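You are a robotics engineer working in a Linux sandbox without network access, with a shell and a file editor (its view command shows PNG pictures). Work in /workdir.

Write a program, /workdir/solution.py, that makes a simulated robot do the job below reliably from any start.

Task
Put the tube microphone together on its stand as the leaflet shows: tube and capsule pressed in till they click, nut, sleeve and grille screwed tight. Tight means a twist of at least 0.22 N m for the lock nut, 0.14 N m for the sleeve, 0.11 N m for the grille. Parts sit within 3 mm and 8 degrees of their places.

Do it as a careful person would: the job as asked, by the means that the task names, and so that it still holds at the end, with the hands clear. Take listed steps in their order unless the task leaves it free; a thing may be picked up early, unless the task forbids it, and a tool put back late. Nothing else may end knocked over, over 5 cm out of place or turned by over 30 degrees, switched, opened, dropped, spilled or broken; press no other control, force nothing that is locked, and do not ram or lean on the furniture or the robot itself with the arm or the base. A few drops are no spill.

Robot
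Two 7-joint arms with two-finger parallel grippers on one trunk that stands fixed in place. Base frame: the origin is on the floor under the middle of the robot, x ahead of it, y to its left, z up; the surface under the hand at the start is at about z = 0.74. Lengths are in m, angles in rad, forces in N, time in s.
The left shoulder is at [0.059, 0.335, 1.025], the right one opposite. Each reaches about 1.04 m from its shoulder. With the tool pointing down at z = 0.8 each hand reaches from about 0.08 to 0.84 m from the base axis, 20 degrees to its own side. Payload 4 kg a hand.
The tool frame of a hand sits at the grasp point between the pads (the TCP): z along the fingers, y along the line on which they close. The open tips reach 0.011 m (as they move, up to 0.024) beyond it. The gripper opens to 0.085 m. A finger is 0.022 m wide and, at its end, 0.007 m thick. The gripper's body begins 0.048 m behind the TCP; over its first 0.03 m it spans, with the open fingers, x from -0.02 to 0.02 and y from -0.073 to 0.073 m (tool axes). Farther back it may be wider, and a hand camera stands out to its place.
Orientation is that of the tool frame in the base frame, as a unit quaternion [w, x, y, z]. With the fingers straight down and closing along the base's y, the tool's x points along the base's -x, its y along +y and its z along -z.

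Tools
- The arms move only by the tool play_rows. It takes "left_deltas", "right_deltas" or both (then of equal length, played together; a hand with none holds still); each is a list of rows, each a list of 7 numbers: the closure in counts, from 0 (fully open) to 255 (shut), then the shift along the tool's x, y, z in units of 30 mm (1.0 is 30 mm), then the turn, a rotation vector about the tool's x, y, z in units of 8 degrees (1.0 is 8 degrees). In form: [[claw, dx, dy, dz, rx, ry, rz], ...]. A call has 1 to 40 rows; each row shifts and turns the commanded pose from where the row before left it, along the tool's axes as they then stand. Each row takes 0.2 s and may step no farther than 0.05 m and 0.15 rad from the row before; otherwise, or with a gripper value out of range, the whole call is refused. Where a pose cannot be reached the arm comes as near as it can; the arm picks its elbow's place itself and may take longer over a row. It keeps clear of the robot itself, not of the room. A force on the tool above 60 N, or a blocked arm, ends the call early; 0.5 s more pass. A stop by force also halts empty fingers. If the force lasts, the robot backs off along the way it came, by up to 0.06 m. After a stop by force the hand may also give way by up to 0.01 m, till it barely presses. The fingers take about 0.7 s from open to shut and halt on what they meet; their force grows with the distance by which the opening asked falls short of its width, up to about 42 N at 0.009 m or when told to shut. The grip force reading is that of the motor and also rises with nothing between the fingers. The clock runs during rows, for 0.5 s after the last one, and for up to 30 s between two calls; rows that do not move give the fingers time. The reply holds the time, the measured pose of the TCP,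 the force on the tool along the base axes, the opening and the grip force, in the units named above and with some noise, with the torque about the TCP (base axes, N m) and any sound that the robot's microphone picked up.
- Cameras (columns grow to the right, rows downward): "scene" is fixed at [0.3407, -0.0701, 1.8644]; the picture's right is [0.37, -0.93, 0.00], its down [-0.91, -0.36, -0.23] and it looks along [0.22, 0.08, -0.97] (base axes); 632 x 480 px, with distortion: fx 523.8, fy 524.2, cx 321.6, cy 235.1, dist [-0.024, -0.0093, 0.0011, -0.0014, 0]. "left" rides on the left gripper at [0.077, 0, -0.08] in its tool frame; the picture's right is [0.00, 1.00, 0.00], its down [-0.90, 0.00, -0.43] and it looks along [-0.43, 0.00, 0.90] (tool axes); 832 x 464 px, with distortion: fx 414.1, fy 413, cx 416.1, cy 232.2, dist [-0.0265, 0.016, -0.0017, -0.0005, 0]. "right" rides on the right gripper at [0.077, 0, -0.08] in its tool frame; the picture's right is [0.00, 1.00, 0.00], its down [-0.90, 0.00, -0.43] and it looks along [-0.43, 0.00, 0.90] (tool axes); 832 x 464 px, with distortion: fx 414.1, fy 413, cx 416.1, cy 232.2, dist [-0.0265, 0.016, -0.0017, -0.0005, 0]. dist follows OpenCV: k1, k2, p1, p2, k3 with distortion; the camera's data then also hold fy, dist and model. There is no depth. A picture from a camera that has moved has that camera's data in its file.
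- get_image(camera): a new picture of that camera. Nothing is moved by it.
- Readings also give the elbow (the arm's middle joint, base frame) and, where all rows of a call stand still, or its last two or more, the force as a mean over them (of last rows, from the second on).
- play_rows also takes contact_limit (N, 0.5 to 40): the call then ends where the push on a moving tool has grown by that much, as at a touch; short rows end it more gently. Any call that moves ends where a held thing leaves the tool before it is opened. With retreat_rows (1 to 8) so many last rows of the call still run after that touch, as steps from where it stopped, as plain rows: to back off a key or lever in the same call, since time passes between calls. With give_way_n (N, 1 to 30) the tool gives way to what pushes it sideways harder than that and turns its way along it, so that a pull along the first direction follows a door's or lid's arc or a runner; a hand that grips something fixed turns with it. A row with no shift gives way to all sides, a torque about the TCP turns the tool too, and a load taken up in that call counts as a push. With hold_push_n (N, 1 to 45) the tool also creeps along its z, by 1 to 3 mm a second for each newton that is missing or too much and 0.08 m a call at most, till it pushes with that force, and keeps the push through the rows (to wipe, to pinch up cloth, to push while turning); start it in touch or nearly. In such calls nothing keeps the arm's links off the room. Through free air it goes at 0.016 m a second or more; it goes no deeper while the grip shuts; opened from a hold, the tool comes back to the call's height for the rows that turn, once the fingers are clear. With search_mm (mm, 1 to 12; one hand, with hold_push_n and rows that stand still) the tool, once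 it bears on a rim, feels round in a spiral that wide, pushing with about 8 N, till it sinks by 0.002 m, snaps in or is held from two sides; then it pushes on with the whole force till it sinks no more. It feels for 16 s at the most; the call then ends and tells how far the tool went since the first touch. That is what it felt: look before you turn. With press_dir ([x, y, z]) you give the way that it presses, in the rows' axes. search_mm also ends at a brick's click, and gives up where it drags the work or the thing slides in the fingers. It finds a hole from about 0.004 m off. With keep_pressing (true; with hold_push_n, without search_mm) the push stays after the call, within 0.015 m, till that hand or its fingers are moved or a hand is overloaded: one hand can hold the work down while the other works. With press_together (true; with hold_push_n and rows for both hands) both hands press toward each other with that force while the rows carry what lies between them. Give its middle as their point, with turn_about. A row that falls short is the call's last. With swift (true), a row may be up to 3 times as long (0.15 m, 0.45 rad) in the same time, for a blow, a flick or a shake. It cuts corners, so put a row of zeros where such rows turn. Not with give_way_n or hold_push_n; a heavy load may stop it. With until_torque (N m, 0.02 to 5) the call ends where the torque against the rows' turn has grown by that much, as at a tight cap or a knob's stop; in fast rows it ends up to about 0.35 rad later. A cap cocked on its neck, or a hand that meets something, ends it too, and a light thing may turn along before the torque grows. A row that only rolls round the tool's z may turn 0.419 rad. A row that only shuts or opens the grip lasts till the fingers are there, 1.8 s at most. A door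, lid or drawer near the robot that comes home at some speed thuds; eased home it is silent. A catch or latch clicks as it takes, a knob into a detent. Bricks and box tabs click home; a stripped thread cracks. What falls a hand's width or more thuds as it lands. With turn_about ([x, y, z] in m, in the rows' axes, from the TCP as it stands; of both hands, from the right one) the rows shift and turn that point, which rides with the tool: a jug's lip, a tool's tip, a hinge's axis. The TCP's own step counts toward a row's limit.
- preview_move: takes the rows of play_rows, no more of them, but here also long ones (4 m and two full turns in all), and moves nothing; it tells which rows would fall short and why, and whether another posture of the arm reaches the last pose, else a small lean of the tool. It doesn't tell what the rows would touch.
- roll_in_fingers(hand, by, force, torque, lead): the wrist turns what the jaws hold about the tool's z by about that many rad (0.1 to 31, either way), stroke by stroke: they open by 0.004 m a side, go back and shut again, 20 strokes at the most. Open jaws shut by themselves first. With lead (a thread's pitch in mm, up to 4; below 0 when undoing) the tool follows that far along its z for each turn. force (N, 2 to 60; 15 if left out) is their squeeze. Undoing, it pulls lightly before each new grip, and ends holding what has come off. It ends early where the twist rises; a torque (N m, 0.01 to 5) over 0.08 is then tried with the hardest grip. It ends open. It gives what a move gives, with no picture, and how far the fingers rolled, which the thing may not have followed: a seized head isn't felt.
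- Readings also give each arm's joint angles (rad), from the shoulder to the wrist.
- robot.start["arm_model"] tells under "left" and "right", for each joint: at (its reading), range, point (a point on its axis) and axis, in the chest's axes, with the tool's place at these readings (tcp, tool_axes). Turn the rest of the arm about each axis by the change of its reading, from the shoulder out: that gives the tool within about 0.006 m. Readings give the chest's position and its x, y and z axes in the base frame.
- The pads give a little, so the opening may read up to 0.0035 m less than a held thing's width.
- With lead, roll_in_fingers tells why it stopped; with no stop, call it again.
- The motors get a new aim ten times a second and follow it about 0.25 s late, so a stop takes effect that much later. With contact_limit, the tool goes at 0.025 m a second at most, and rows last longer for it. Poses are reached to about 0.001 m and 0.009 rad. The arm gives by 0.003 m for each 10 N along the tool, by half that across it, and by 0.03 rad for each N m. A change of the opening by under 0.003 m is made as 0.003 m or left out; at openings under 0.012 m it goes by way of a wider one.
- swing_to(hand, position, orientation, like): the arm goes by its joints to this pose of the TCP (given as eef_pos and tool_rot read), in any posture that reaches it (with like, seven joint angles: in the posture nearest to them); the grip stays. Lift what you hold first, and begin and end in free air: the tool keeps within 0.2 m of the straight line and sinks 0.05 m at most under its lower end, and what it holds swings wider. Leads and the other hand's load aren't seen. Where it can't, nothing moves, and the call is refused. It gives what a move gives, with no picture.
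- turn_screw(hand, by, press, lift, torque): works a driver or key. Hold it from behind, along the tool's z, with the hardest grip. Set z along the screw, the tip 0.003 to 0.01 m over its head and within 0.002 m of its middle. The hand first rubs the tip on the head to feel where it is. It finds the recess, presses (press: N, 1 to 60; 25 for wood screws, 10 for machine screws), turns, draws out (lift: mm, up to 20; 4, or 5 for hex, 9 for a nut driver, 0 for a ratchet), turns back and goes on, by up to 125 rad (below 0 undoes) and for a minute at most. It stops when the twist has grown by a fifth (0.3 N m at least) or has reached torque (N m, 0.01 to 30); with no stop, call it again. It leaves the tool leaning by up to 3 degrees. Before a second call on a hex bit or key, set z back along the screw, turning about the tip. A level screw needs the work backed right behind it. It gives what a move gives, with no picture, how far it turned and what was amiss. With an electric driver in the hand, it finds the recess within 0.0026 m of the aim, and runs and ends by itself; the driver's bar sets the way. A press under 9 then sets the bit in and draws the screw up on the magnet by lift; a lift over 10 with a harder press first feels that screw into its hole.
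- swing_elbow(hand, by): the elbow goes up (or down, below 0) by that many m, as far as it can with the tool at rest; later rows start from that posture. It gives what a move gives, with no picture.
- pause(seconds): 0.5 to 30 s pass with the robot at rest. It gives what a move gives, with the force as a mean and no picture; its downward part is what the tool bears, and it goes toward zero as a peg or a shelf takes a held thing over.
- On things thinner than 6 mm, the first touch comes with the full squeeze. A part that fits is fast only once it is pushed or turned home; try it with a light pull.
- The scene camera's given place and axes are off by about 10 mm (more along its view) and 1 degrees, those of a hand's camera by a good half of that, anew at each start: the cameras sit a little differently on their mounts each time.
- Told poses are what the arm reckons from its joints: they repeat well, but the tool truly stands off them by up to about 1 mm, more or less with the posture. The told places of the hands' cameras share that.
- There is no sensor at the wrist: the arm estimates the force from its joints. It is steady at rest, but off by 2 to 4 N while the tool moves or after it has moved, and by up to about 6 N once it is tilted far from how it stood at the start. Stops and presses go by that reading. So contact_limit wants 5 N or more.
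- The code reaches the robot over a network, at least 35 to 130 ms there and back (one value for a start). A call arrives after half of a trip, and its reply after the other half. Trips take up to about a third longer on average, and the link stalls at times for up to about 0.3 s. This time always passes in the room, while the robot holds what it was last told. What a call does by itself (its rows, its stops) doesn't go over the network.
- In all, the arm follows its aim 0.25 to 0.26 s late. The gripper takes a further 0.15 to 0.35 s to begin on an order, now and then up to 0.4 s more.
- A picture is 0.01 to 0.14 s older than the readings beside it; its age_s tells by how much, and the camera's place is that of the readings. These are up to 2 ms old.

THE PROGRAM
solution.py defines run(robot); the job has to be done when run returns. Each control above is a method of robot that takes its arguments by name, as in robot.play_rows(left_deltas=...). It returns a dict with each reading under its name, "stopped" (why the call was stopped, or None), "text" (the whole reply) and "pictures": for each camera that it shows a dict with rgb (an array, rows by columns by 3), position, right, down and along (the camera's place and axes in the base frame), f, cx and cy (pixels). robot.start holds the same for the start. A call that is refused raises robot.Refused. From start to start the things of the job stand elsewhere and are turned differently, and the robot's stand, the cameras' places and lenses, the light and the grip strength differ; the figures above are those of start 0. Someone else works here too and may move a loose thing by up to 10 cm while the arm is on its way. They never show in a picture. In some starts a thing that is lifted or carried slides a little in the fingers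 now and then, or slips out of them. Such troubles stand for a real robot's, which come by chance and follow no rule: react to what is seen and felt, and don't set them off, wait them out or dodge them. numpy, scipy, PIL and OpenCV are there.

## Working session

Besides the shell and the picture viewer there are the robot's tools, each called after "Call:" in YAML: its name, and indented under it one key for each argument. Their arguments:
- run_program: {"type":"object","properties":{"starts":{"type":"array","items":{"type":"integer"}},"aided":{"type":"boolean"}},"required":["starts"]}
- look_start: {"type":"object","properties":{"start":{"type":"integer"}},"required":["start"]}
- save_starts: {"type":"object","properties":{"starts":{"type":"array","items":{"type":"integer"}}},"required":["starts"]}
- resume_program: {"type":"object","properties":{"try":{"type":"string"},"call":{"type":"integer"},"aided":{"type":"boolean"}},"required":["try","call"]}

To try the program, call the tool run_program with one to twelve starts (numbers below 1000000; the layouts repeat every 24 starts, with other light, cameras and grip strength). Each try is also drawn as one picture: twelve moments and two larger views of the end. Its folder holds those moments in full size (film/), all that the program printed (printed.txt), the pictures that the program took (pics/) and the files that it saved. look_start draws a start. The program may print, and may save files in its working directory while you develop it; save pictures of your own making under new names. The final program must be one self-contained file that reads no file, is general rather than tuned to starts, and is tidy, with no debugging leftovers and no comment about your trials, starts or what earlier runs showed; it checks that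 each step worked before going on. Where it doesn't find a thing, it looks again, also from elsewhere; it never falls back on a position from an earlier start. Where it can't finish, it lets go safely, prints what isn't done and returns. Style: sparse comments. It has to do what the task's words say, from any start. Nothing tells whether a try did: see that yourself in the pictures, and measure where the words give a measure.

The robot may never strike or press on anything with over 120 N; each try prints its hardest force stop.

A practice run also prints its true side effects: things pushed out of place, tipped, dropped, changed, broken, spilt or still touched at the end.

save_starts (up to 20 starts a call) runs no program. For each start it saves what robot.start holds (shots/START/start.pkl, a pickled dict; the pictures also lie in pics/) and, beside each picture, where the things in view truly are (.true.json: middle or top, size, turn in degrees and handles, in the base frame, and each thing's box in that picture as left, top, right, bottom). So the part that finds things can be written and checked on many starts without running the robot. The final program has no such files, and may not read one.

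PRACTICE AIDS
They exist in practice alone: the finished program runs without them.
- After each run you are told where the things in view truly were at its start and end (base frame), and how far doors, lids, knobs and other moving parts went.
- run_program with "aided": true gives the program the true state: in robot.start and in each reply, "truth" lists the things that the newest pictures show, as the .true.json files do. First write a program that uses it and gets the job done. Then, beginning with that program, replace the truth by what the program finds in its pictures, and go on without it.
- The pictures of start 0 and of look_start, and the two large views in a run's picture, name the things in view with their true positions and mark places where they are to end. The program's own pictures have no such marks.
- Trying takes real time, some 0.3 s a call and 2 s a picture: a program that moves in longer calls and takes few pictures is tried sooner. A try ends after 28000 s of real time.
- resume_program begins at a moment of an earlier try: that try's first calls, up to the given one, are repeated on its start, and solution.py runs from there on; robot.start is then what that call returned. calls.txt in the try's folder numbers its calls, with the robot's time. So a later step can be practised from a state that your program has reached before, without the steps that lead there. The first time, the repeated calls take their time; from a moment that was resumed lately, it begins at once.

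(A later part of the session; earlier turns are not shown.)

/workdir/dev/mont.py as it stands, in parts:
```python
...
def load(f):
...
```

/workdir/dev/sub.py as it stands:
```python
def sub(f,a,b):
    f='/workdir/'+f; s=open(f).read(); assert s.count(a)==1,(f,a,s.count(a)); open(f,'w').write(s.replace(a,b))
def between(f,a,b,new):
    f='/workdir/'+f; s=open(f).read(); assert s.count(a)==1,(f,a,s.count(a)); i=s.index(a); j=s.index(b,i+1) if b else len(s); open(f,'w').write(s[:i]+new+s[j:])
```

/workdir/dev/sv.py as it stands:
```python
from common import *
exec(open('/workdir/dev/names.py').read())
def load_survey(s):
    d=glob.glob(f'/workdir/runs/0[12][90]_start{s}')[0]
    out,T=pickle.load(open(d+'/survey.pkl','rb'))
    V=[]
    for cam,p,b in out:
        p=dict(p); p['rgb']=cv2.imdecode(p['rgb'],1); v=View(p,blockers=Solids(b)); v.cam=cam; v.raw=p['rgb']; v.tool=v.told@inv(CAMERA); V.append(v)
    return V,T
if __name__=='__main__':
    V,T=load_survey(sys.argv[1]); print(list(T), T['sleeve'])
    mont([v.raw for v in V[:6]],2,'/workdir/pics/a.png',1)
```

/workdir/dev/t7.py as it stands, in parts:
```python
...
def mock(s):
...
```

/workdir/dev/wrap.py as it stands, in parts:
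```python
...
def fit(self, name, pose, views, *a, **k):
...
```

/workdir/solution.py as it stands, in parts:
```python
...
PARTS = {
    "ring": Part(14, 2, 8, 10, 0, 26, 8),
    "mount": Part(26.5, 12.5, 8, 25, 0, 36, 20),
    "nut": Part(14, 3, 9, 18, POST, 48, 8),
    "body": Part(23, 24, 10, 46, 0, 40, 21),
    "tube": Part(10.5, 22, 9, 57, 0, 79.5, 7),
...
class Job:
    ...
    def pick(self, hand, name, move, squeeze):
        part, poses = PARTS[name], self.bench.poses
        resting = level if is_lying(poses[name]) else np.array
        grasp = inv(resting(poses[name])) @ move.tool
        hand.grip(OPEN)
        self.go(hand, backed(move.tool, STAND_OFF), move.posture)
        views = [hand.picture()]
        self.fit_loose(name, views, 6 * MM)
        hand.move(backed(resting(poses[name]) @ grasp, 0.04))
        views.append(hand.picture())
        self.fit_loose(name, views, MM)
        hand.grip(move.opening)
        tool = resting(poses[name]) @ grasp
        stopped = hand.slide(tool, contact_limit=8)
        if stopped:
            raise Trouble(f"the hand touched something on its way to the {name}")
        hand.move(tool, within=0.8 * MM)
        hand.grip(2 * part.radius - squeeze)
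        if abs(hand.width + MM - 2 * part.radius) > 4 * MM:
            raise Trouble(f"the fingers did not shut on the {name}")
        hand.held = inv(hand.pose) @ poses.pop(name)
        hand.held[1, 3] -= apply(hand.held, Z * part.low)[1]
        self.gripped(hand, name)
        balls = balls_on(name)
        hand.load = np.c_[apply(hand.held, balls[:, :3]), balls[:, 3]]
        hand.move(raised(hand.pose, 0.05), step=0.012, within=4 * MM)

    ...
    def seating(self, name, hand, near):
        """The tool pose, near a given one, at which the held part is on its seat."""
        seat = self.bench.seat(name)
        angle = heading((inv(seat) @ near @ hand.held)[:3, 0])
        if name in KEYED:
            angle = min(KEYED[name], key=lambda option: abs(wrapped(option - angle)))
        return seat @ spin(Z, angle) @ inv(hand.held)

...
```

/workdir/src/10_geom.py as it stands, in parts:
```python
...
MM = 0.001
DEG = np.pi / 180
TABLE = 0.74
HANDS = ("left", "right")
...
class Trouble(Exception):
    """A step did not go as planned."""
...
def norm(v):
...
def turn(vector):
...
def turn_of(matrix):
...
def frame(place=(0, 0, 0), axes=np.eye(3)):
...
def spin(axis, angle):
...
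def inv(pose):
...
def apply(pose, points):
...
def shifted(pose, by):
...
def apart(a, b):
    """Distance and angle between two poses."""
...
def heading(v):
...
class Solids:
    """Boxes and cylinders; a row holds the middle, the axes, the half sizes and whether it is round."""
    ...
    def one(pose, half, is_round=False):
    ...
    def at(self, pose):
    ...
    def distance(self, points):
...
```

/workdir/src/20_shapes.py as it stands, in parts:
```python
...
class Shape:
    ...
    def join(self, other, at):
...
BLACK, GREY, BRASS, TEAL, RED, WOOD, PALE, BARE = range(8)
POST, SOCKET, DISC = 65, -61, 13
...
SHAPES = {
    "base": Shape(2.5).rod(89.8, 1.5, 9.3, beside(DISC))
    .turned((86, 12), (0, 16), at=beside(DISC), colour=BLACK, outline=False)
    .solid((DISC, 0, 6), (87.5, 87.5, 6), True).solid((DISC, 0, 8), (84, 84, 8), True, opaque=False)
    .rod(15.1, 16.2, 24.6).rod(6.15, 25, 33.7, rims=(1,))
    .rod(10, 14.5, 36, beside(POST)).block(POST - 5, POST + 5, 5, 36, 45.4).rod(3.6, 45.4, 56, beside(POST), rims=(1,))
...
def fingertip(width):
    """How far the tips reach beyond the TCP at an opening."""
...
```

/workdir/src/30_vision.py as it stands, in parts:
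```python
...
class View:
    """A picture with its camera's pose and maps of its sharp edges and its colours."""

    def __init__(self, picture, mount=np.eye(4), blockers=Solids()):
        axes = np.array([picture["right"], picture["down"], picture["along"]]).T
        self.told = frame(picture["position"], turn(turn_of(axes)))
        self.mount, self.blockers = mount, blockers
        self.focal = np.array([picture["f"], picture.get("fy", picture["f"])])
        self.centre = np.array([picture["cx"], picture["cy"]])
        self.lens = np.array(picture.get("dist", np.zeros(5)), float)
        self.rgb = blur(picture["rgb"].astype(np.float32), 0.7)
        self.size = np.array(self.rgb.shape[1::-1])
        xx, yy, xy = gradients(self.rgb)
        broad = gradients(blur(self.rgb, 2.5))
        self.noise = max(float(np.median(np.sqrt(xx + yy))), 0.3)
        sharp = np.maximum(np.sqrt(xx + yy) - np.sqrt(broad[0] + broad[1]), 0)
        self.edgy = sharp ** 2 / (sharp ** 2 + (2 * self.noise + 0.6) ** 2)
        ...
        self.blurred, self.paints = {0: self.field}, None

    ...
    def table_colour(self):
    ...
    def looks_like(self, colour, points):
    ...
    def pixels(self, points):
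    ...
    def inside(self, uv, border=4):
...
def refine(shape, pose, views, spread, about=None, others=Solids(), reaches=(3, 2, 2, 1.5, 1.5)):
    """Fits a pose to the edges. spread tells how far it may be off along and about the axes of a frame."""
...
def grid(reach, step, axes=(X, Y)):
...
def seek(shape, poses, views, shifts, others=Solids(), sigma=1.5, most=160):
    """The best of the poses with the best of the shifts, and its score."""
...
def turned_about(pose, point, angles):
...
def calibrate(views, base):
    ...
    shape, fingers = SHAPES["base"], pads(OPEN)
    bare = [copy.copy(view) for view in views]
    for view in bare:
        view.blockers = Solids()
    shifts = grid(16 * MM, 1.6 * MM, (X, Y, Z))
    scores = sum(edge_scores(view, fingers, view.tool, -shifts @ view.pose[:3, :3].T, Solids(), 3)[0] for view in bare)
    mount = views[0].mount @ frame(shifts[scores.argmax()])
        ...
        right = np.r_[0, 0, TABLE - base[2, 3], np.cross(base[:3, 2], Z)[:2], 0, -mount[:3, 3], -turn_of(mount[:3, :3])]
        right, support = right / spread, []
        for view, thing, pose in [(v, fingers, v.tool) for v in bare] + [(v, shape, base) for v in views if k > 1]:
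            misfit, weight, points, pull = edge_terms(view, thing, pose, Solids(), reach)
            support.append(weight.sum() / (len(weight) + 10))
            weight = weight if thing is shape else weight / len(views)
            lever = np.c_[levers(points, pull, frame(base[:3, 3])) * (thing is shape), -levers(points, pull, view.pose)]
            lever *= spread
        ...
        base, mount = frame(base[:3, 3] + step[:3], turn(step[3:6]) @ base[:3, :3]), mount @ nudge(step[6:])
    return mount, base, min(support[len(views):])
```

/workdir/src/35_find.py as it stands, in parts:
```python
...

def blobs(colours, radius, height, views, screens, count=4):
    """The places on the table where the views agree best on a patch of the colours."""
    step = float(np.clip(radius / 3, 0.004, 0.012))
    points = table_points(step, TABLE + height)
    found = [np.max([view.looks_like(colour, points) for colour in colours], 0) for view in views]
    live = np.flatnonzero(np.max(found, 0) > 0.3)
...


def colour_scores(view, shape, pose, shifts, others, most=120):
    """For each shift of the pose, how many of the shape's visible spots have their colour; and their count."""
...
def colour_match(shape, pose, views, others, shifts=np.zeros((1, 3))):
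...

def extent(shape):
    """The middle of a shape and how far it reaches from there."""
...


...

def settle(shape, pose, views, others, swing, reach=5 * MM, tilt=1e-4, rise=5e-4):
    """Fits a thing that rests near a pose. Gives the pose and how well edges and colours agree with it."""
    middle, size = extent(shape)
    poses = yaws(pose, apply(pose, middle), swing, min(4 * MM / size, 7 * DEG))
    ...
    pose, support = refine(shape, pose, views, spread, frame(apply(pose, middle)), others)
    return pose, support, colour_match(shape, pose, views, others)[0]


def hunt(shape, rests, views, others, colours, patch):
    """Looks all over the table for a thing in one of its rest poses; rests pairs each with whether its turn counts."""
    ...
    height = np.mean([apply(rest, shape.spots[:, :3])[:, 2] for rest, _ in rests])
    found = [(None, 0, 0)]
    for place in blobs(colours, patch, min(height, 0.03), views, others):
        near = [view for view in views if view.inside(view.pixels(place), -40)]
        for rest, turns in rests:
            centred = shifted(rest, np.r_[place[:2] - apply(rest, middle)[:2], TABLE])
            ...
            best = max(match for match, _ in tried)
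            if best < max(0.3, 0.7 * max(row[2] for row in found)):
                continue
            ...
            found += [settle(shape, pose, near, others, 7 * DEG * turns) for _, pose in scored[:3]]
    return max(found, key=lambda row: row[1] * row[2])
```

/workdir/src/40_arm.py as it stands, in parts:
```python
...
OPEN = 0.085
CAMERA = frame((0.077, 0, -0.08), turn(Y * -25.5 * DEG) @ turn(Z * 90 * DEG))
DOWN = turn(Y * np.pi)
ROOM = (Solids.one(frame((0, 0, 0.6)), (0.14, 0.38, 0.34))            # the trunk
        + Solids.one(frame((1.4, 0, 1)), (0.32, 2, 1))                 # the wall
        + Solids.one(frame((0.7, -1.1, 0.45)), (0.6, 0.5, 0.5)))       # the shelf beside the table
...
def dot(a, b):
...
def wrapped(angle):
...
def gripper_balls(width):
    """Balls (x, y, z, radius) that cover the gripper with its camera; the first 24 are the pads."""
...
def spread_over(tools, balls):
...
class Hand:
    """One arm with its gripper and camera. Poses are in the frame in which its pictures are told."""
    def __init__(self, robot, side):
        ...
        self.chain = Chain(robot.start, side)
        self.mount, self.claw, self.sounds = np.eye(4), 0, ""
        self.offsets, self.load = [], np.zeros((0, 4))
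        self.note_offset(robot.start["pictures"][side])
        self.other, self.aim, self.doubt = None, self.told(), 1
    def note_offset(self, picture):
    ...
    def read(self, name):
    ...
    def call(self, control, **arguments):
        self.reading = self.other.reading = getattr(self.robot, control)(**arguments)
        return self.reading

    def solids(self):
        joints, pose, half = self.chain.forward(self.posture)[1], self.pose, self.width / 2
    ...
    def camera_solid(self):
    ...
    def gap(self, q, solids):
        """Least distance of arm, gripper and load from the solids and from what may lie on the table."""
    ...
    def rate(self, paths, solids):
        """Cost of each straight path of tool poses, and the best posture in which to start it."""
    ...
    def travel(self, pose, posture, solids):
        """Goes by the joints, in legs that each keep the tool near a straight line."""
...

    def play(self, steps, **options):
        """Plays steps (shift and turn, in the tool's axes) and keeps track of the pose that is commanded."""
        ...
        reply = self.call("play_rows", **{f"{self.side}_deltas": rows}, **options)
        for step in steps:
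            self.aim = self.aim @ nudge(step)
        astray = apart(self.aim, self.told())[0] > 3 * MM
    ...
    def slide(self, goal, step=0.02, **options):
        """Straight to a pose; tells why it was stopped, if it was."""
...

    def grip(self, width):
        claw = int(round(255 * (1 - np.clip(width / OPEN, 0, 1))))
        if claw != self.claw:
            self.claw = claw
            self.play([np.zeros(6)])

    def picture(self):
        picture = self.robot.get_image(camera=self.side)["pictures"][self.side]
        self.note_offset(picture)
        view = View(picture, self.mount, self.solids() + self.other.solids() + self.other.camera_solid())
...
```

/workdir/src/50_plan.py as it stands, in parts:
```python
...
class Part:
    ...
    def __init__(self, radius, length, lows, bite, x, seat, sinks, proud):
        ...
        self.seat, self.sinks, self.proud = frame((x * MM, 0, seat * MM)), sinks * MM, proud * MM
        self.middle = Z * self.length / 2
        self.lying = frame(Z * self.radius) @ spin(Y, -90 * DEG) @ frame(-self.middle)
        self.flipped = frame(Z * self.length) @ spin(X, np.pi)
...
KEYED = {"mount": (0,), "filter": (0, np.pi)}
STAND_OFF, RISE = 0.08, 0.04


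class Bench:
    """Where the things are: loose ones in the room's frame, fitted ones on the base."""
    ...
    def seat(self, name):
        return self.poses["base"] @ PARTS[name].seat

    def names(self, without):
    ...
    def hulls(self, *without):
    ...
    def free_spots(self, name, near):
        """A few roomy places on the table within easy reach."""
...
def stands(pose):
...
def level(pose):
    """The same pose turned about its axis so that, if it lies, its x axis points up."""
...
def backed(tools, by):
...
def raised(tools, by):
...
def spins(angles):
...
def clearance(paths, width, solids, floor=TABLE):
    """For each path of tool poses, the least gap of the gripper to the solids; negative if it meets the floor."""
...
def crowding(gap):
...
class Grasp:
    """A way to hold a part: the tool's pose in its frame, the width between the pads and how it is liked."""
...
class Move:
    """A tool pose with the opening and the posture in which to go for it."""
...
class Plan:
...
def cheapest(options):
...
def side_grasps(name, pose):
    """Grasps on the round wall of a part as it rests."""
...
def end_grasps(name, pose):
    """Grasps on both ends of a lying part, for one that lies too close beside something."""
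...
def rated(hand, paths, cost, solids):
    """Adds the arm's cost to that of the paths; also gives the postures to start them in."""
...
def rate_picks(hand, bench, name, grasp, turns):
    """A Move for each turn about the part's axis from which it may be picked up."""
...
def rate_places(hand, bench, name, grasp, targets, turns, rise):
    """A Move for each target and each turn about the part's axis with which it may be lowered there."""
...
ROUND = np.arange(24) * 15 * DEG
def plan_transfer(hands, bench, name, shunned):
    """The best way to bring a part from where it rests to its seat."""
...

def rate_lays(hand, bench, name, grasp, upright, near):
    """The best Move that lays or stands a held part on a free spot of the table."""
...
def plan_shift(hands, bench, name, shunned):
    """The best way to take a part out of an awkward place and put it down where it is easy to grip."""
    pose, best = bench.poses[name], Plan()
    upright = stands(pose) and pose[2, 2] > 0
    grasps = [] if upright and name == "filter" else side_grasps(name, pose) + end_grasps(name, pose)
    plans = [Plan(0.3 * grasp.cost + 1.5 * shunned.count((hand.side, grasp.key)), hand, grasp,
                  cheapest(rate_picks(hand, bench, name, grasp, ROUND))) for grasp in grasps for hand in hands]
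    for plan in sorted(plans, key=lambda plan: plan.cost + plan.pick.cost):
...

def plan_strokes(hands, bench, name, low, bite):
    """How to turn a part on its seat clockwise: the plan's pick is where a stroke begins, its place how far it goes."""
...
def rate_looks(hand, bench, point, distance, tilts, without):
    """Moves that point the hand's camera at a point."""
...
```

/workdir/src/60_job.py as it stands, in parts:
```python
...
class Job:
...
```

View /workdir/pics/a.png

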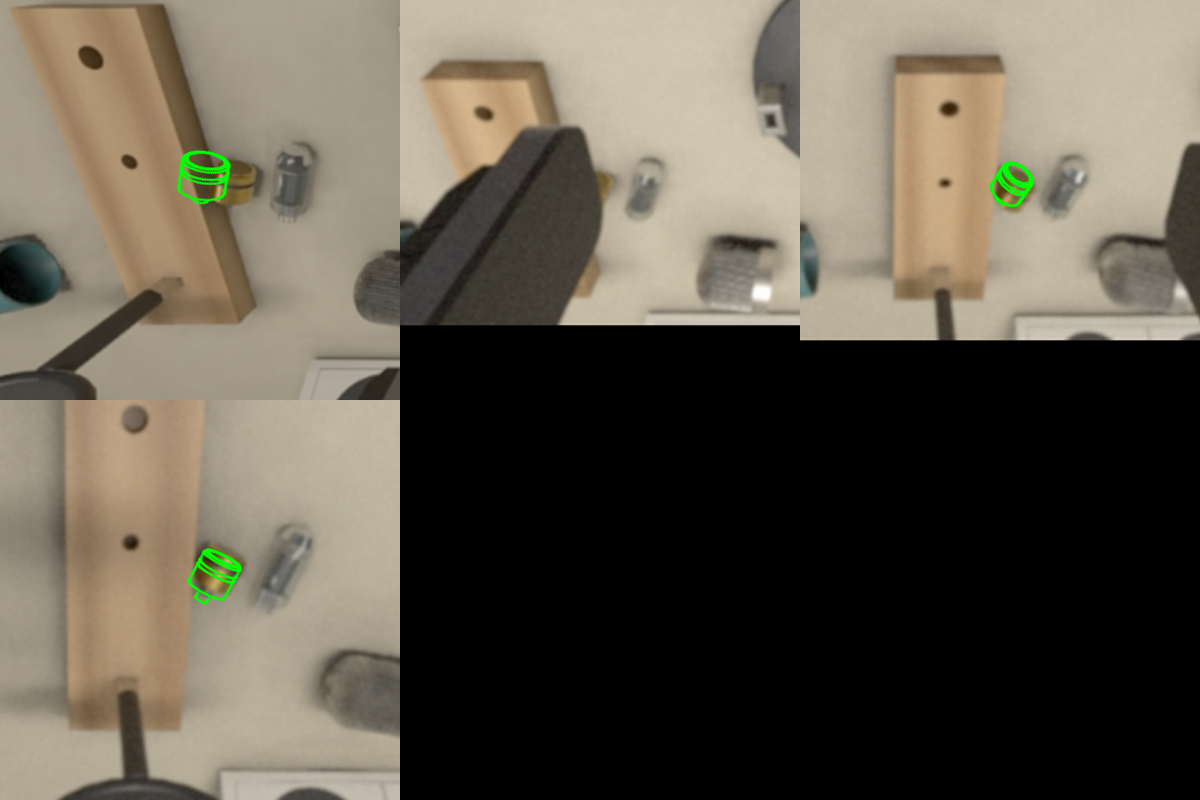

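```bash
cd /workdir/dev && python3 - <<'E'
from sub import *
between('src/50_plan.py','    depth = min(part.radius - 3 * MM, 9 * MM) - fingertip','\n\ndef rated','''    across = frame(part.middle) @ spin(Y, 90 * DEG)
    return [Grasp(across @ frame((0, aside * MM, 0), DOWN) @ spin(Z, side * 90 * DEG) @ frame(Z * (bite - fingertip(part.length))),
                  part.length, 1.5 + abs(aside) / 8 + k, ("ends", side))
            for k, bite in enumerate((min(part.radius - 3 * MM, 9 * MM), 4 * MM))
            for aside, side in itertools.product((0, 3.5, -3.5, 7, -7), (1, -1))]
''')
E
python3 t7.py 110 102 116 103
```

```text
110 L14 [nut 1.4 l0 4.9] | tube 2.4 r(75, 2) (1.3+0.3) [sle 0.7 l0 4.9] | caps inf shift inf | gril 2.4 r(-75, 0) (1.0+0.6) [gri 0.8 l0 4.9] 9s
102 L6 [nut 3.0 l25 1.7] [sle 2.1 l25 2.3] | caps inf shift 1.6 r(105, 0) (1.2+0.3) [gri 2.3 l25 1.9] 8s
116 L20 [nut 1.4 l0 4.9] [sle 0.7 l0 4.9] | caps inf shift 2.1 r('ends', 1) (1.2+0.3) [gri 0.8 l0 4.9] 7s
103 L7 [nut 1.4 l0 4.9] | tube inf shift 1.5 r('ends', 1) (0.6+0.3) [sle 0.7 l0 4.9] [gri 0.8 l0 4.9] 7s
```

```bash
cd /workdir/dev && cat > t10.py <<'E'
from t7 import *
s=110; name='capsule'
job=Job(mock(s)); B=job.bench; B.poses=pickle.load(open(f'found_{s}.pkl','rb'))
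for n in PARTS:
    if n==name: break
    B.poses.pop(n); B.fitted[n]=PARTS[n].seat
pose=level(B.poses[name]); balls=gripper_balls(0.037)
for g in end_grasps(name,pose)[::1]:
    if g.key[1]<0: continue
    row=''
    for t in (-45,-30,-15,0,15,30,45):
        tool=pose@spin(Z,t*DEG)@g.tool; pts=spread_over(tool,balls)
        d={n:(SHAPES[n].hull.at(B.pose(n)).distance(pts)-balls[:,3]) for n in ('holder','filter','grille','leaflet')}
        n=min(d,key=lambda n:d[n].min()); row+=f' {n[:3]}{d[n].min()/MM:5.1f}#{d[n].argmin():02d} f{((pts[:,2]-balls[:,3]).min()-TABLE)/MM:4.1f}|'
    print(round(g.cost,2),row)
E
python3 t10.py
```

```text
1.5  hol-11.6#24 f 0.5| hol -9.4#24 f 1.4| hol -6.9#24 f 2.7| hol -3.8#00 f 4.5| hol -4.7#00 f 2.7| gri -8.1#43 f 1.4| gri-31.4#43 f-3.7|
1.94  hol -9.1#24 f 3.0| hol -7.0#24 f 3.1| hol -3.7#24 f 3.6| hol -0.6#00 f 4.5| hol -1.6#00 f 1.8| gri-10.1#43 f-0.4| gri-32.4#43 f-6.2|
1.94  hol-14.1#24 f-1.9| hol-11.1#24 f-0.4| hol -8.9#24 f 1.8| hol -7.0#00 f 4.5| hol -7.8#00 f 3.6| hol -7.8#00 f 3.1| gri-30.3#43 f-1.2|
2.38  hol -6.6#24 f 5.5| hol -3.7#24 f 4.9| fil -2.7#31 f 4.5| hol  2.6#00 f 4.5| hol  1.5#00 f 0.9| gri-12.1#43 f-2.1| gri-33.1#43 f-8.6|
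2.38  hol-16.5#24 f-4.4| hol-13.4#02 f-2.1| hol-10.5#01 f 0.9| hol-10.2#01 f 4.5| hol-10.9#00 f 4.5| hol-10.6#00 f 4.9| gri-28.6#43 f 1.3|
2.5  hol -9.8#02 f 4.1| hol -6.5#01 f 5.7| hol -5.4#01 f 7.5| hol -3.8#00 f 9.5| hol -3.5#00 f 7.5| gri -4.8#43 f 5.7| gri-31.3#43 f-0.1|
2.94  hol -7.3#02 f 6.6| hol -3.8#02 f 7.4| hol -2.3#01 f 8.4| hol -0.6#00 f 9.5| hol -0.4#00 f 6.6| gri -6.9#43 f 3.9| gri-32.6#43 f-2.6|
2.94  hol-12.2#02 f 1.6| hol -9.3#01 f 3.9| hol -8.5#01 f 6.6| hol -7.0#00 f 9.5| hol -6.6#00 f 8.4| hol -5.5#00 f 7.4| gri-29.8#43 f 2.3|
3.38  hol -4.8#02 f 9.0| hol -2.0#02 f 9.2| fil -1.7#31 f 9.3| hol  2.6#00 f 9.5| hol  2.7#00 f 5.7| gri -8.7#43 f 2.2| gri-33.3#43 f-5.1|
3.38  hol-14.7#02 f-0.9| hol-12.0#01 f 2.2| hol-11.6#01 f 5.7| hol-10.2#00 f 9.5| hol -9.7#00 f 9.3| hol -8.3#00 f 9.2| gri-28.2#43 f 4.8|
```

```bash
cd /workdir/dev && cat > t10.py <<'E'
from t7 import *
s=110; name='capsule'
job=Job(mock(s)); B=job.bench; B.poses=pickle.load(open(f'found_{s}.pkl','rb'))
for n in PARTS:
    if n==name: break
    B.poses.pop(n); B.fitted[n]=PARTS[n].seat
pose=level(B.poses[name]); balls=gripper_balls(0.037)
for g in end_grasps(name,pose)[6:8]+end_grasps(name,pose)[16:18]:
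    for t in (0,7.5,15,22.5):
        tool=pose@spin(Z,t*DEG)@g.tool; row=f'{g.cost:.1f} {g.key} {t}: '
        for tl in [backed(tool,b) for b in (0,.012,.03,.055,.08)]+[raised(tool,.025),raised(tool,.05)]:
            pts=spread_over(tl,balls)
            d={n:(SHAPES[n].hull.at(B.pose(n)).distance(pts)-balls[:,3]) for n in ('holder','filter','grille','leaflet')}
            n=min(d,key=lambda n:d[n].min()); row+=f' {n[:3]}{d[n].min()/MM:5.1f}#{d[n].argmin():02d}|'
        print(row)
print(balls[[31,39,43]])
E
python3 t10.py
```

```text
2.4 ('ends', 1) 0:  hol  2.6#00| hol  2.6#00| fil  1.6#29| fil -2.8#29| fil -2.8#29| fil  4.0#29| fil -2.8#29|
2.4 ('ends', 1) 7.5:  hol  2.1#00| hol  3.5#00| fil  6.0#29| fil -3.4#29| fil -5.2#29| hol  5.9#00| fil -4.0#29|
2.4 ('ends', 1) 15:  hol  1.5#00| hol  4.4#00| hol 13.4#00| fil  9.2#29| fil 10.0#29| hol  5.7#00| fil  0.7#29|
2.4 ('ends', 1) 22.5:  hol  1.0#00| hol  5.2#00| hol 15.0#00| fil 25.6#29| fil 28.7#29| hol  5.7#00| fil  8.9#29|
2.4 ('ends', -1) 0:  hol  2.6#20| hol  2.6#20| fil  1.6#37| fil -2.8#37| fil -2.8#37| fil  4.0#37| fil -2.8#37|
2.4 ('ends', -1) 7.5:  hol  2.1#20| hol  3.5#20| fil  6.0#37| fil -3.4#37| fil -5.2#37| hol  5.9#20| fil -4.0#37|
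2.4 ('ends', -1) 15:  hol  1.5#20| fil  1.8#39| fil  4.9#39| fil  9.2#37| fil 10.0#37| fil  4.8#39| fil  0.7#37|
2.4 ('ends', -1) 22.5:  fil -3.8#39| fil -1.0#39| fil  7.4#39| fil 24.7#39| fil 28.7#37| fil  3.4#39| fil  8.9#37|
3.4 ('ends', 1) 0:  hol  2.6#00| hol  2.6#00| fil -0.3#29| fil -2.8#29| fil -2.8#29| fil  1.6#29| fil -2.8#29|
3.4 ('ends', 1) 7.5:  hol  2.7#00| hol  4.1#00| fil  3.6#29| fil -4.4#29| fil -4.6#29| fil  4.7#29| fil -5.1#29|
3.4 ('ends', 1) 15:  hol  2.7#00| hol  5.6#00| fil 14.1#29| fil  8.7#29| fil 11.2#29| hol 10.5#00| fil -0.4#29|
3.4 ('ends', 1) 22.5:  hol  2.8#00| hol  7.0#00| hol 19.2#00| fil 25.7#29| fil 30.1#29| hol 10.6#00| fil  8.4#29|
3.4 ('ends', -1) 0:  hol  2.6#20| hol  2.6#20| fil -0.3#37| fil -2.8#37| fil -2.8#37| fil  1.6#37| fil -2.8#37|
3.4 ('ends', -1) 7.5:  hol  2.7#20| hol  4.1#20| fil  3.6#37| fil -4.4#37| fil -4.6#37| fil  4.7#37| fil -5.1#37|
3.4 ('ends', -1) 15:  fil  2.2#39| fil  2.0#39| fil  6.7#39| fil  8.7#37| fil 11.2#37| fil  6.0#39| fil -0.4#37|
3.4 ('ends', -1) 22.5:  fil -2.9#39| fil  0.9#39| fil 10.5#39| fil 25.7#37| fil 30.1#37| fil  5.8#39| fil  8.4#37|
[[ 0.062  0.022 -0.16   0.04 ]
 [ 0.062 -0.022 -0.16   0.04 ]
 [ 0.085  0.    -0.092  0.032]]
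```

```bash
cd /workdir/dev && python3 - <<'E'
from sub import *
sub('src/50_plan.py','''                  cheapest(rate_picks(hand, bench, name, grasp, ROUND))) for''','''                  cheapest(rate_picks(hand, bench, name, grasp, turns))) for''')
sub('src/50_plan.py','''    pose, best = bench.poses[name], Plan()
    upright =''','''    pose, best = bench.poses[name], Plan()
    turns = ROUND if stands(pose) else np.r_[-9:10, 63:82] * 2.5 * DEG * [1]
    upright =''')
sub('src/50_plan.py','np.r_[-9:10, 63:82] * 2.5 * DEG * [1]','np.r_[-6:7, 18:31] * 7.5 * DEG')
E
python3 t7.py 110 102 116 103
```

```text
110 L14 [nut 1.4 l0 4.9] | tube 2.4 r(75, 2) (1.3+0.3) [sle 0.7 l0 4.9] | caps inf shift 4.8 r('ends', 1) (3.5+0.2) | gril 2.4 r(-75, 0) (1.0+0.6) [gri 0.8 l0 4.9] 9s
102 L6 [nut 3.0 l25 1.7] [sle 2.1 l25 2.3] | caps inf shift 1.6 r(105, 0) (1.2+0.3) [gri 2.3 l25 1.9] 8s
116 L20 [nut 1.4 l0 4.9] [sle 0.7 l0 4.9] | caps inf shift 1.7 r('ends', 1) (0.7+0.3) [gri 0.8 l0 4.9] 7s
103 L7 [nut 1.4 l0 4.9] | tube inf shift 1.5 r('ends', 1) (0.6+0.3) [sle 0.7 l0 4.9] [gri 0.8 l0 4.9] 8s
```

```bash
cd /workdir && wc -l src/*.py && grep -n "turns = ROUND if\|for k, bite in" src/50_plan.py; sed -n 60,100p runs/012_start18/log.txt | cut -c1-230
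```

```text
  128 src/10_geom.py
  162 src/20_shapes.py
  229 src/30_vision.py
   97 src/35_find.py
  351 src/40_arm.py
  313 src/50_plan.py
  137 src/60_job.py
 1417 total
175:            for k, bite in enumerate((min(part.radius - 3 * MM, 9 * MM), 4 * MM))
261:    turns = ROUND if stands(pose) else np.r_[-6:7, 18:31] * 7.5 * DEG
  seen nut [65.5  0.2 49.7] z=[0.003 0.004 1.   ] hx=0.0 0.35
#109 get_image left
  TRUTH stand base [0.482, 0.147, 0.768] yaw 90.0 tilt 0 ft [0.74, 0.796]; lock nut [0.43, 0.146, 0.797] yaw 10.0 tilt 0 ft [0.788, 0.806];
#110 pause seconds=0.5 t=361.4
  checkpoint done_nut at call 110
  == body 1.24 left -10
#111 swing_to left t=366.0 pos=[0.7167, 0.4498, 0.8678] F=[-0.1, -0.9, -0.4] T=[0.1, -0.01, -0.03] w=0.0852 g=0.1
#112 get_image left
  fit body [722.4 466.4 740.2] z=[ 0. -0.  1.] hx=0.0 moved [0.4  0.38 0.18] 0.0 sup 0.26
#113 play_rows 2 rows claw 0 sum [-0.02 -0.01  1.33 -0.    0.    0.  ] t=367.4 pos=[0.7194, 0.4572, 0.8277] F=[-0.8, -2.0, 0.2] T=[0.15, 0.0, 0.0] w=0.0852 g=0.0
#114 get_image left
  fit body [722.5 466.4 740.1] z=[0. 0. 1.] hx=0.0 moved [ 0.1   0.01 -0.05] 0.0 sup 0.25
#115 play_rows 1 rows claw 45 sum [0. 0. 0. 0. 0. 0.] t=368.8 pos=[0.7194, 0.4568, 0.828] F=[-0.8, -1.9, 0.1] T=[0.15, -0.01, 0.0] w=0.0704 g=0.2
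#116 play_rows 3 rows claw 45 sum [-0.   -0.    1.34 -0.    0.    0.  ] contact_limit=8 t=371.0 pos=[0.7207, 0.4638, 0.7882] F=[-0.5, -0.8, -0.8] T=[-0.03, -0.03, 0.01] w=0.0704 g=0.1
#117 play_rows 1 rows claw 45 sum [-0. -0.  0. -0. -0. -0.] t=371.8 pos=[0.7206, 0.4635, 0.7883] F=[-0.8, -0.8, -0.8] T=[-0.03, -0.07, 0.0] w=0.0704 g=0.1
#118 play_rows 1 rows claw 135 sum [0. 0. 0. 0. 0. 0.] t=373.6 pos=[0.7206, 0.4635, 0.7884] F=[-0.7, -0.9, -0.9] T=[0.0, -0.05, 0.0] w=0.0456 g=25.4
#119 play_rows 5 rows claw 135 sum [-0.28  0.01 -1.62  0.02 -0.02  0.02] t=375.2 pos=[0.7201, 0.4635, 0.8387] F=[0.1, -1.3, -2.4] T=[0.13, 0.1, -0.19] w=0.0456 g=24.9
  held [ 5.9  0.1 47.7] z=[-0.177 -0.002 -0.984] hx=-104.9 0.0456
#120 swing_to left t=378.0 pos=[0.4932, 0.1449, 0.8901] F=[1.1, -0.2, -3.0] T=[0.06, 0.28, -0.03] w=0.0452 g=22.9
#121 get_image left
  fit body [496.4 147.8 838.8] z=[0.026 0.021 0.999] hx=-29.3 moved [ 0.49  0.67 -3.07] 1.8 sup 0.20
  fit base [495.3 147.8 739.7] z=[-0.  0.  1.] hx=-179.9 moved [-0.31 -0.58 -0.09] 0.2 sup 0.29
#122 play_rows 3 rows claw 135 sum [ 0.24  0.02  0.83  0.02 -0.24 -0.  ] t=379.6 pos=[0.4906, 0.1443, 0.8635] F=[-0.5, -1.2, -2.4] T=[0.15, 0.03, 0.08] w=0.0452 g=23.2
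#123 get_image left
  fit body [494.9 148.5 811.7] z=[0.005 0.004 1.   ] hx=-29.7 moved [ 0.29  0.16 -0.77] 0.4 sup 0.19
  fit base [495.3 147.7 739.8] z=[-0.  0.  1.] hx=-179.9 moved [-0.04 -0.02  0.14] 0.1 sup 0.27
#124 play_rows 1 rows claw 135 sum [ 0.08  0.    0.26 -0.01 -0.05  0.  ] t=380.9 pos=[0.4904, 0.1436, 0.8557] F=[1.0, -0.5, -1.7] T=[0.04, 0.22, 0.09] w=0.0452 g=23.7
  held [ 5.5  0.1 51.7] z=[-0.213 -0.002 -0.977] hx=-104.8 0.0452
#125 pause seconds=0.5 t=382.0
  checkpoint hover_body at call 125
#126 play_rows 3 rows claw 135 sum [0. 0. 0. 0. 0. 0.] hold_push_n=10 press_dir=[0.208, 0.003, 0.978] search_mm=4 t=394.9 pos=[0.4953, 0.1491, 0.8453] F=[0.5, -0.9, -1.8] T=[0.17, -0.04, 0.1] w=0.0452 g=23.7 | ['the left tool went
  pressed 10 [-6.1 -5.1 53.6] z=[ 0.025 -0.015  1.   ] hx=152.2 [ 0.5 -0.9 -1.8] ['the left tool went since the first touch: [0.0046, 0.0054, -0.0064]', 'stopped in row 3 (left hand): it sank and bears again, or is held from two s
#127 play_rows 1 rows claw 75 sum [0. 0. 0. 0. 0. 0.] t=396.0 pos=[0.4954, 0.149, 0.8455] F=[-0.3, -1.4, 0.0] T=[0.2, -0.05, 0.1] w=0.0608 g=0.1
#128 play_rows 3 rows claw 75 sum [-0.   -0.   -1.67  0.    0.    0.  ] t=397.2 pos=[0.4866, 0.1416, 0.8938] F=[0.5, -0.7, -1.9] T=[0.14, 0.09, 0.01] w=0.0608 g=0.1
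#129 play_rows 1 rows claw 0 sum [0. 0. 0. 0. 0. 0.] t=398.4 pos=[0.4868, 0.1417, 0.8938] F=[0.4, -0.7, -2.4] T=[0.18, 0.05, 0.0] w=0.0852 g=0.1
#130 get_image left
  fit body [495.5 147.6 775.8] z=[0.002 0.    1.   ] hx=-179.9 moved [ 0.2  -0.12 -3.02] 0.1 sup 0.09
  seen body [-0.2  0.1 36. ] z=[-0.002 -0.     1.   ] hx=0.0 0.09
#131 get_image left
  TRUTH stand base [0.482, 0.147, 0.768] yaw 90.0 tilt 0 ft [0.74, 0.796]; microphone body [0.498, 0.151, 0.816] yaw -32.0 tilt 17 ft [0.787, 0.845];
#132 pause seconds=0.5 t=399.7
```

```bash
cd /workdir/dev && python3 - <<'E'
from sub import *
# vision
sub('src/30_vision.py','''    def __init__(self, picture, mount=np.eye(4), blockers=Solids()):''','''    def __init__(self, picture, mount=np.eye(4), blockers=Solids(), table=None):''')
sub('src/30_vision.py','''        self.mount, self.blockers = mount, blockers
''','''        self.tool, self.mount, self.blockers, self.table = self.told @ inv(CAMERA), mount, blockers, table
''')
sub('src/30_vision.py','''    shifts = grid(16 * MM, 1.6 * MM, (X, Y, Z))
''','''    shifts = (grid(16 * MM, 1.6 * MM)[:, None] + grid(28 * MM, 2 * MM, (Z,))).reshape(-1, 3)
''')
sub('src/30_vision.py','''    bare = [copy.copy(view) for view in views]
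''','''    views, bare = ([copy.copy(view) for view in views] for _ in range(2))
''')
sub('src/30_vision.py','''        right, support = right / spread, []
''','''        right, agreeing, count = right / spread, 0, 10
''')
sub('src/30_vision.py','''            support.append(weight.sum() / (len(weight) + 10))
            weight = weight if thing is shape else weight / len(views)
''','''            if thing is shape:
                agreeing, count = agreeing + weight.sum(), count + len(weight)
            else:
                weight = weight / len(views)
''')
sub('src/30_vision.py','return mount, base, min(support[len(views):])\n','return mount, base, agreeing / count\n')
s=open('/workdir/src/30_vision.py').read().rstrip('\n')+'\n'; open('/workdir/src/30_vision.py','w').write(s)
# find
sub('src/35_find.py','''def extent(shape):''','''def absent(shape, pose, views, others):
    """Whether the views have a thing's place in plain sight, without its colours."""
    sums, counts = zip(*(colour_scores(view, shape, pose, np.zeros((1, 3)), others) for view in views))
    return sum(counts) > 20 and sum(sums)[0] < 0.3 * sum(counts)


def extent(shape):''')
sub('src/35_find.py','def blobs(colours, radius,','def blobs(colour, radius,')
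sub('src/35_find.py','on a patch of the colours.','on a patch of a colour.')
sub('src/35_find.py','[np.max([view.looks_like(colour, points) for colour in colours], 0) for view in views]','[view.looks_like(colour, points) for view in views]')
sub('src/35_find.py','def hunt(shape, rests, views, others, colours, patch):','def hunt(shape, rests, views, others, colour, patch):')
sub('src/35_find.py','blobs(colours, patch,','blobs(colour, patch,')
sub('src/35_find.py','''    found = [(None, 0, 0)]''','''    found = [Sighting(None, 0, 0)]''')
sub('src/35_find.py','max(row[2] for row in found)','max(sighting.colour for sighting in found)')
sub('src/35_find.py','''    return max(found, key=lambda row: row[1] * row[2])''','''    return best_of(found)
''')
sub('src/35_find.py','''def settle(shape, pose, views, others, swing, reach=5 * MM, tilt=1e-4, rise=5e-4):
    """Fits a thing that rests near a pose. Gives the pose and how well edges and colours agree with it."""
''','''class Sighting:
    """A pose of a thing, and how well the edges and the colours in the pictures agree with it."""

    def __init__(self, pose, support, colour):
        self.pose, self.support, self.colour = pose, support, colour
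        self.credible = support > 0.11 and colour > 0.55


def best_of(sightings):
    return max(sightings, key=lambda sighting: sighting.support * sighting.colour)


def settle(shape, pose, views, others, swing, reach=5 * MM, tilt=1e-4, rise=5e-4):
    """Fits a thing that rests near a pose."""
''')
sub('src/35_find.py','    return pose, support, colour_match(shape, pose, views, others)[0]','    return Sighting(pose, support, colour_match(shape, pose, views, others)[0])')
sub('src/35_find.py','''        near = [view for view in views if view.inside(view.pixels(place), -40)]
''','''        near = [view for view in views if view.inside(view.pixels(place), -40)] or views
''')
# arm
sub('src/40_arm.py','''        self.mount, self.claw, self.sounds = np.eye(4), 0, ""
        self.offsets, self.load = [], np.zeros((0, 4))
''','''        self.mount, self.table, self.offsets = np.eye(4), None, []
        self.asked, self.sounds = OPEN, ""
        self.cargo, self.grasp, self.held, self.load = None, None, None, np.zeros((0, 4))
''')
sub('src/40_arm.py','''getattr(self.robot, control)(**arguments)
''','''getattr(self.robot, control)(**arguments)
        self.sounds += f" {self.reading.get('heard') or ''}"
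''')
sub('src/40_arm.py','''    def solids(self):''','''    def take(self, name, grasp, pose):
        """Notes that the fingers have shut on a part with this pose; they bring it to their middle."""
        self.cargo, self.grasp, self.held = name, grasp, inv(self.pose) @ pose
        self.held[1, 3] -= apply(self.held, PARTS[name].middle)[1]
        points = np.vstack([SHAPES[name].edges, SHAPES[name].skin])[:, :3]
        points = points[np.unique(np.round(points / 0.02), axis=0, return_index=True)[1]]
        self.load = np.c_[apply(self.held, points), np.full(len(points), 4 * MM)]

    def holds(self, width):
        return self.read("gripper_force") > 4 and abs(self.width + MM - width) < 4.5 * MM

    def let_go(self, opening):
        self.cargo, self.load = None, np.zeros((0, 4))
        self.grip(opening)

    def solids(self):''')
between('src/40_arm.py','    def play(self, steps, **options):','        for step in steps:\n            self.aim','''    def play(self, steps, widths=None, **options):
        """Plays steps (shift and turn, in the tool's axes) and keeps track of the pose that is commanded."""
        widths = np.clip(widths or [self.asked] * len(steps), 0, OPEN)
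        rows = np.c_[np.round(255 * (1 - widths / OPEN)), np.array(steps) / np.repeat([0.03, 8 * DEG], 3)]
        reply = self.call("play_rows", **{f"{self.side}_deltas": (rows.round(6) + 0).tolist()}, **options)
        self.asked = widths[-1]
''')
between('src/40_arm.py','    def grip(self, width):',None,'''    def grip(self, width):
        if abs(np.clip(width, 0, OPEN) - self.asked) > 0.3 * MM or width > self.width + 3 * MM:
            self.play([np.zeros(6)], [width])

    def picture(self):
        picture = self.robot.get_image(camera=self.side)["pictures"][self.side]
        self.note_offset(picture)
        return View(picture, self.mount, self.solids() + self.other.solids() + self.other.camera_solid(), self.table)
''')
# plan
sub('src/50_plan.py','''        self.middle = Z * self.length / 2
''','''        self.middle, self.squat = Z * self.length / 2, length <= 2 * radius
''')
sub('src/50_plan.py','''STAND_OFF, RISE = 0.08, 0.04
''','''BEARERS = {"body": "mount", "tube": "body", "sleeve": "body", "capsule": "sleeve", "grille": "sleeve"}
STAND_OFF, RISE = 0.08, 0.04
''')
sub('src/50_plan.py','''        return self.poses["base"] @ PARTS[name].seat
''','''        aside = self.fitted[BEARERS[name]][:3, 3] * (1, 1, 0) if BEARERS.get(name) in self.fitted else 0
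        return self.poses["base"] @ shifted(PARTS[name].seat, aside)
''')
between('src/50_plan.py','def rate_lays(','def plan_strokes','''def rate_lays(hand, bench, name, grasp, near):
    """The best Move that stands or lays a held part on a free spot of the table."""
    part, moves = PARTS[name], []
    for rest, usual, possible in ((np.eye(4), part.squat, part.radius > 0.013), (part.lying, not part.squat, name != "mount")):
        targets = [frame(spot) @ turned @ rest for spot in bench.free_spots(name, near) for turned in spins(ROUND[::3])]
        for move in rate_places(hand, bench, name, grasp, np.array(targets), (0, np.pi), 0.05) if possible else ():
            move.cost += not usual
            moves.append(move)
    return cheapest(moves)


def plan_shift(hands, bench, name, shunned):
    """The best way to take a part out of an awkward place and put it down where it is easy to grip."""
    pose, best = bench.poses[name], Plan()
    turns = ROUND if stands(pose) else np.r_[-6:7, 18:31] * 7.5 * DEG
    grasps = [] if stands(pose) and name == "filter" else side_grasps(name, pose) + end_grasps(name, pose)
    plans = [Plan(0.3 * grasp.cost + 1.5 * shunned.count((hand.side, grasp.key)), hand, grasp,
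                  cheapest(rate_picks(hand, bench, name, grasp, turns))) for grasp in grasps for hand in hands]
    for plan in sorted(plans, key=lambda plan: plan.cost + plan.pick.cost):
        if plan.cost + plan.pick.cost + 0.5 >= best.cost:
            break
        plan.cost += plan.pick.cost + rate_lays(plan.hand, bench, name, plan.grasp, pose[:3, 3]).cost
        best = cheapest([best, plan])
    return best


def plan_push(hands, bench, name):
    """How to push on the top of a seated part with the shut fingers."""
    top, others, plans = raised(bench.seat(name), PARTS[name].length), bench.hulls(name) + ROOM, []
    for lean, hand in itertools.product((0, 12, -12, 25, -25), hands):
        local = spins(ROUND) @ spin(Y, lean * DEG) @ backed(frame(axes=DOWN), fingertip(0))
        paths = np.stack([raised(top @ local, by) for by in (0.05, 0.025, 0)], 1)
        cost, postures = rated(hand, paths, crowding(clearance(paths, 0, others)), others)
        k = cost.argmin()
        plans.append(Plan(cost[k] + 0.04 * abs(lean), hand, None, Move(cost[k], paths[k, -1], 0, postures[k])))
    return cheapest(plans)


''')
s=open('/workdir/src/50_plan.py').read().rstrip('\n')+'\n'; open('/workdir/src/50_plan.py','w').write(s)
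E
cat > /workdir/src/55_scout.py <<'E'


# ---------------------------------------------------------------- getting about and keeping track of things

LOOKS = {"base": (BLACK, 0.06), "holder": (WOOD, 0.035), "filter": (BLACK, 0.035), "leaflet": (PALE, 0.06),
         "sleeve": (TEAL, 0.023), "ring": (RED, 0.012), "mount": (BLACK, 0.03), "body": (BRASS, 0.018),
         "grille": (GREY, 0.022), "capsule": (BRASS, 0.012), "tube": (GREY, 0.012), "nut": (PALE, 0.012)}
STATIONS = {"left": [(0.42, 0.42), (0.64, 0.42), (0.62, 0.14)], "right": [(0.40, 0.08), (0.42, -0.22), (0.64, -0.2)]}
SURVEY_TURNS = (0, 80 * DEG, -80 * DEG)
UNEXPLORED = Solids.one(frame((0.7, 0.1, 0.85)), (0.4, 0.7, 0.11))


def rests(name, upset):
    """Poses in which a thing may rest on the table, each with whether its turn counts."""
    if name not in PARTS:
        return [(np.eye(4), True)]
    part = PARTS[name]
    upright, flipped, lying = (np.eye(4), name in KEYED), (part.flipped, name in KEYED), (part.lying, True)
    usual = [upright if part.squat else lying]
    unusual = {"ring": [], "filter": [], "tube": [], "mount": [flipped], "capsule": [flipped], "grille": [upright]}
    return usual + unusual.get(name, [flipped, lying if part.squat else upright]) if upset else usual


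class Scout:
    """Moves the arms about the bench and finds out where the things are."""

    def __init__(self, robot):
        self.bench, self.parked, self.unexplored = Bench(), set(), UNEXPLORED
        self.hands = [Hand(robot, side) for side in HANDS]
        self.hands[0].other, self.hands[1].other = self.hands[::-1]

    def obstacles(self, hand):
        return self.bench.hulls() + self.unexplored + ROOM + hand.other.solids() + hand.other.camera_solid()

    def park(self, hand):
        if hand.side not in self.parked:
            place = (0.27, 0.52 if hand.side == "left" else -0.52, 1.1)
            tools = np.array([frame(place, turn(Z * angle) @ DOWN) for angle in ROUND[::3]])
            cost, postures = hand.rate(tools[:, None], ROOM)
            hand.travel(tools[cost.argmin()], postures[cost.argmin()], self.obstacles(hand))
            self.parked.add(hand.side)

    def go(self, hand, tool, posture):
        self.park(hand.other)
        self.parked.discard(hand.side)
        hand.travel(tool, posture, self.obstacles(hand))

    def nearest_hand(self, point):
        return min(self.hands, key=lambda hand: norm(hand.chain.shoulder - point) + 0.25 * (hand.side in self.parked))

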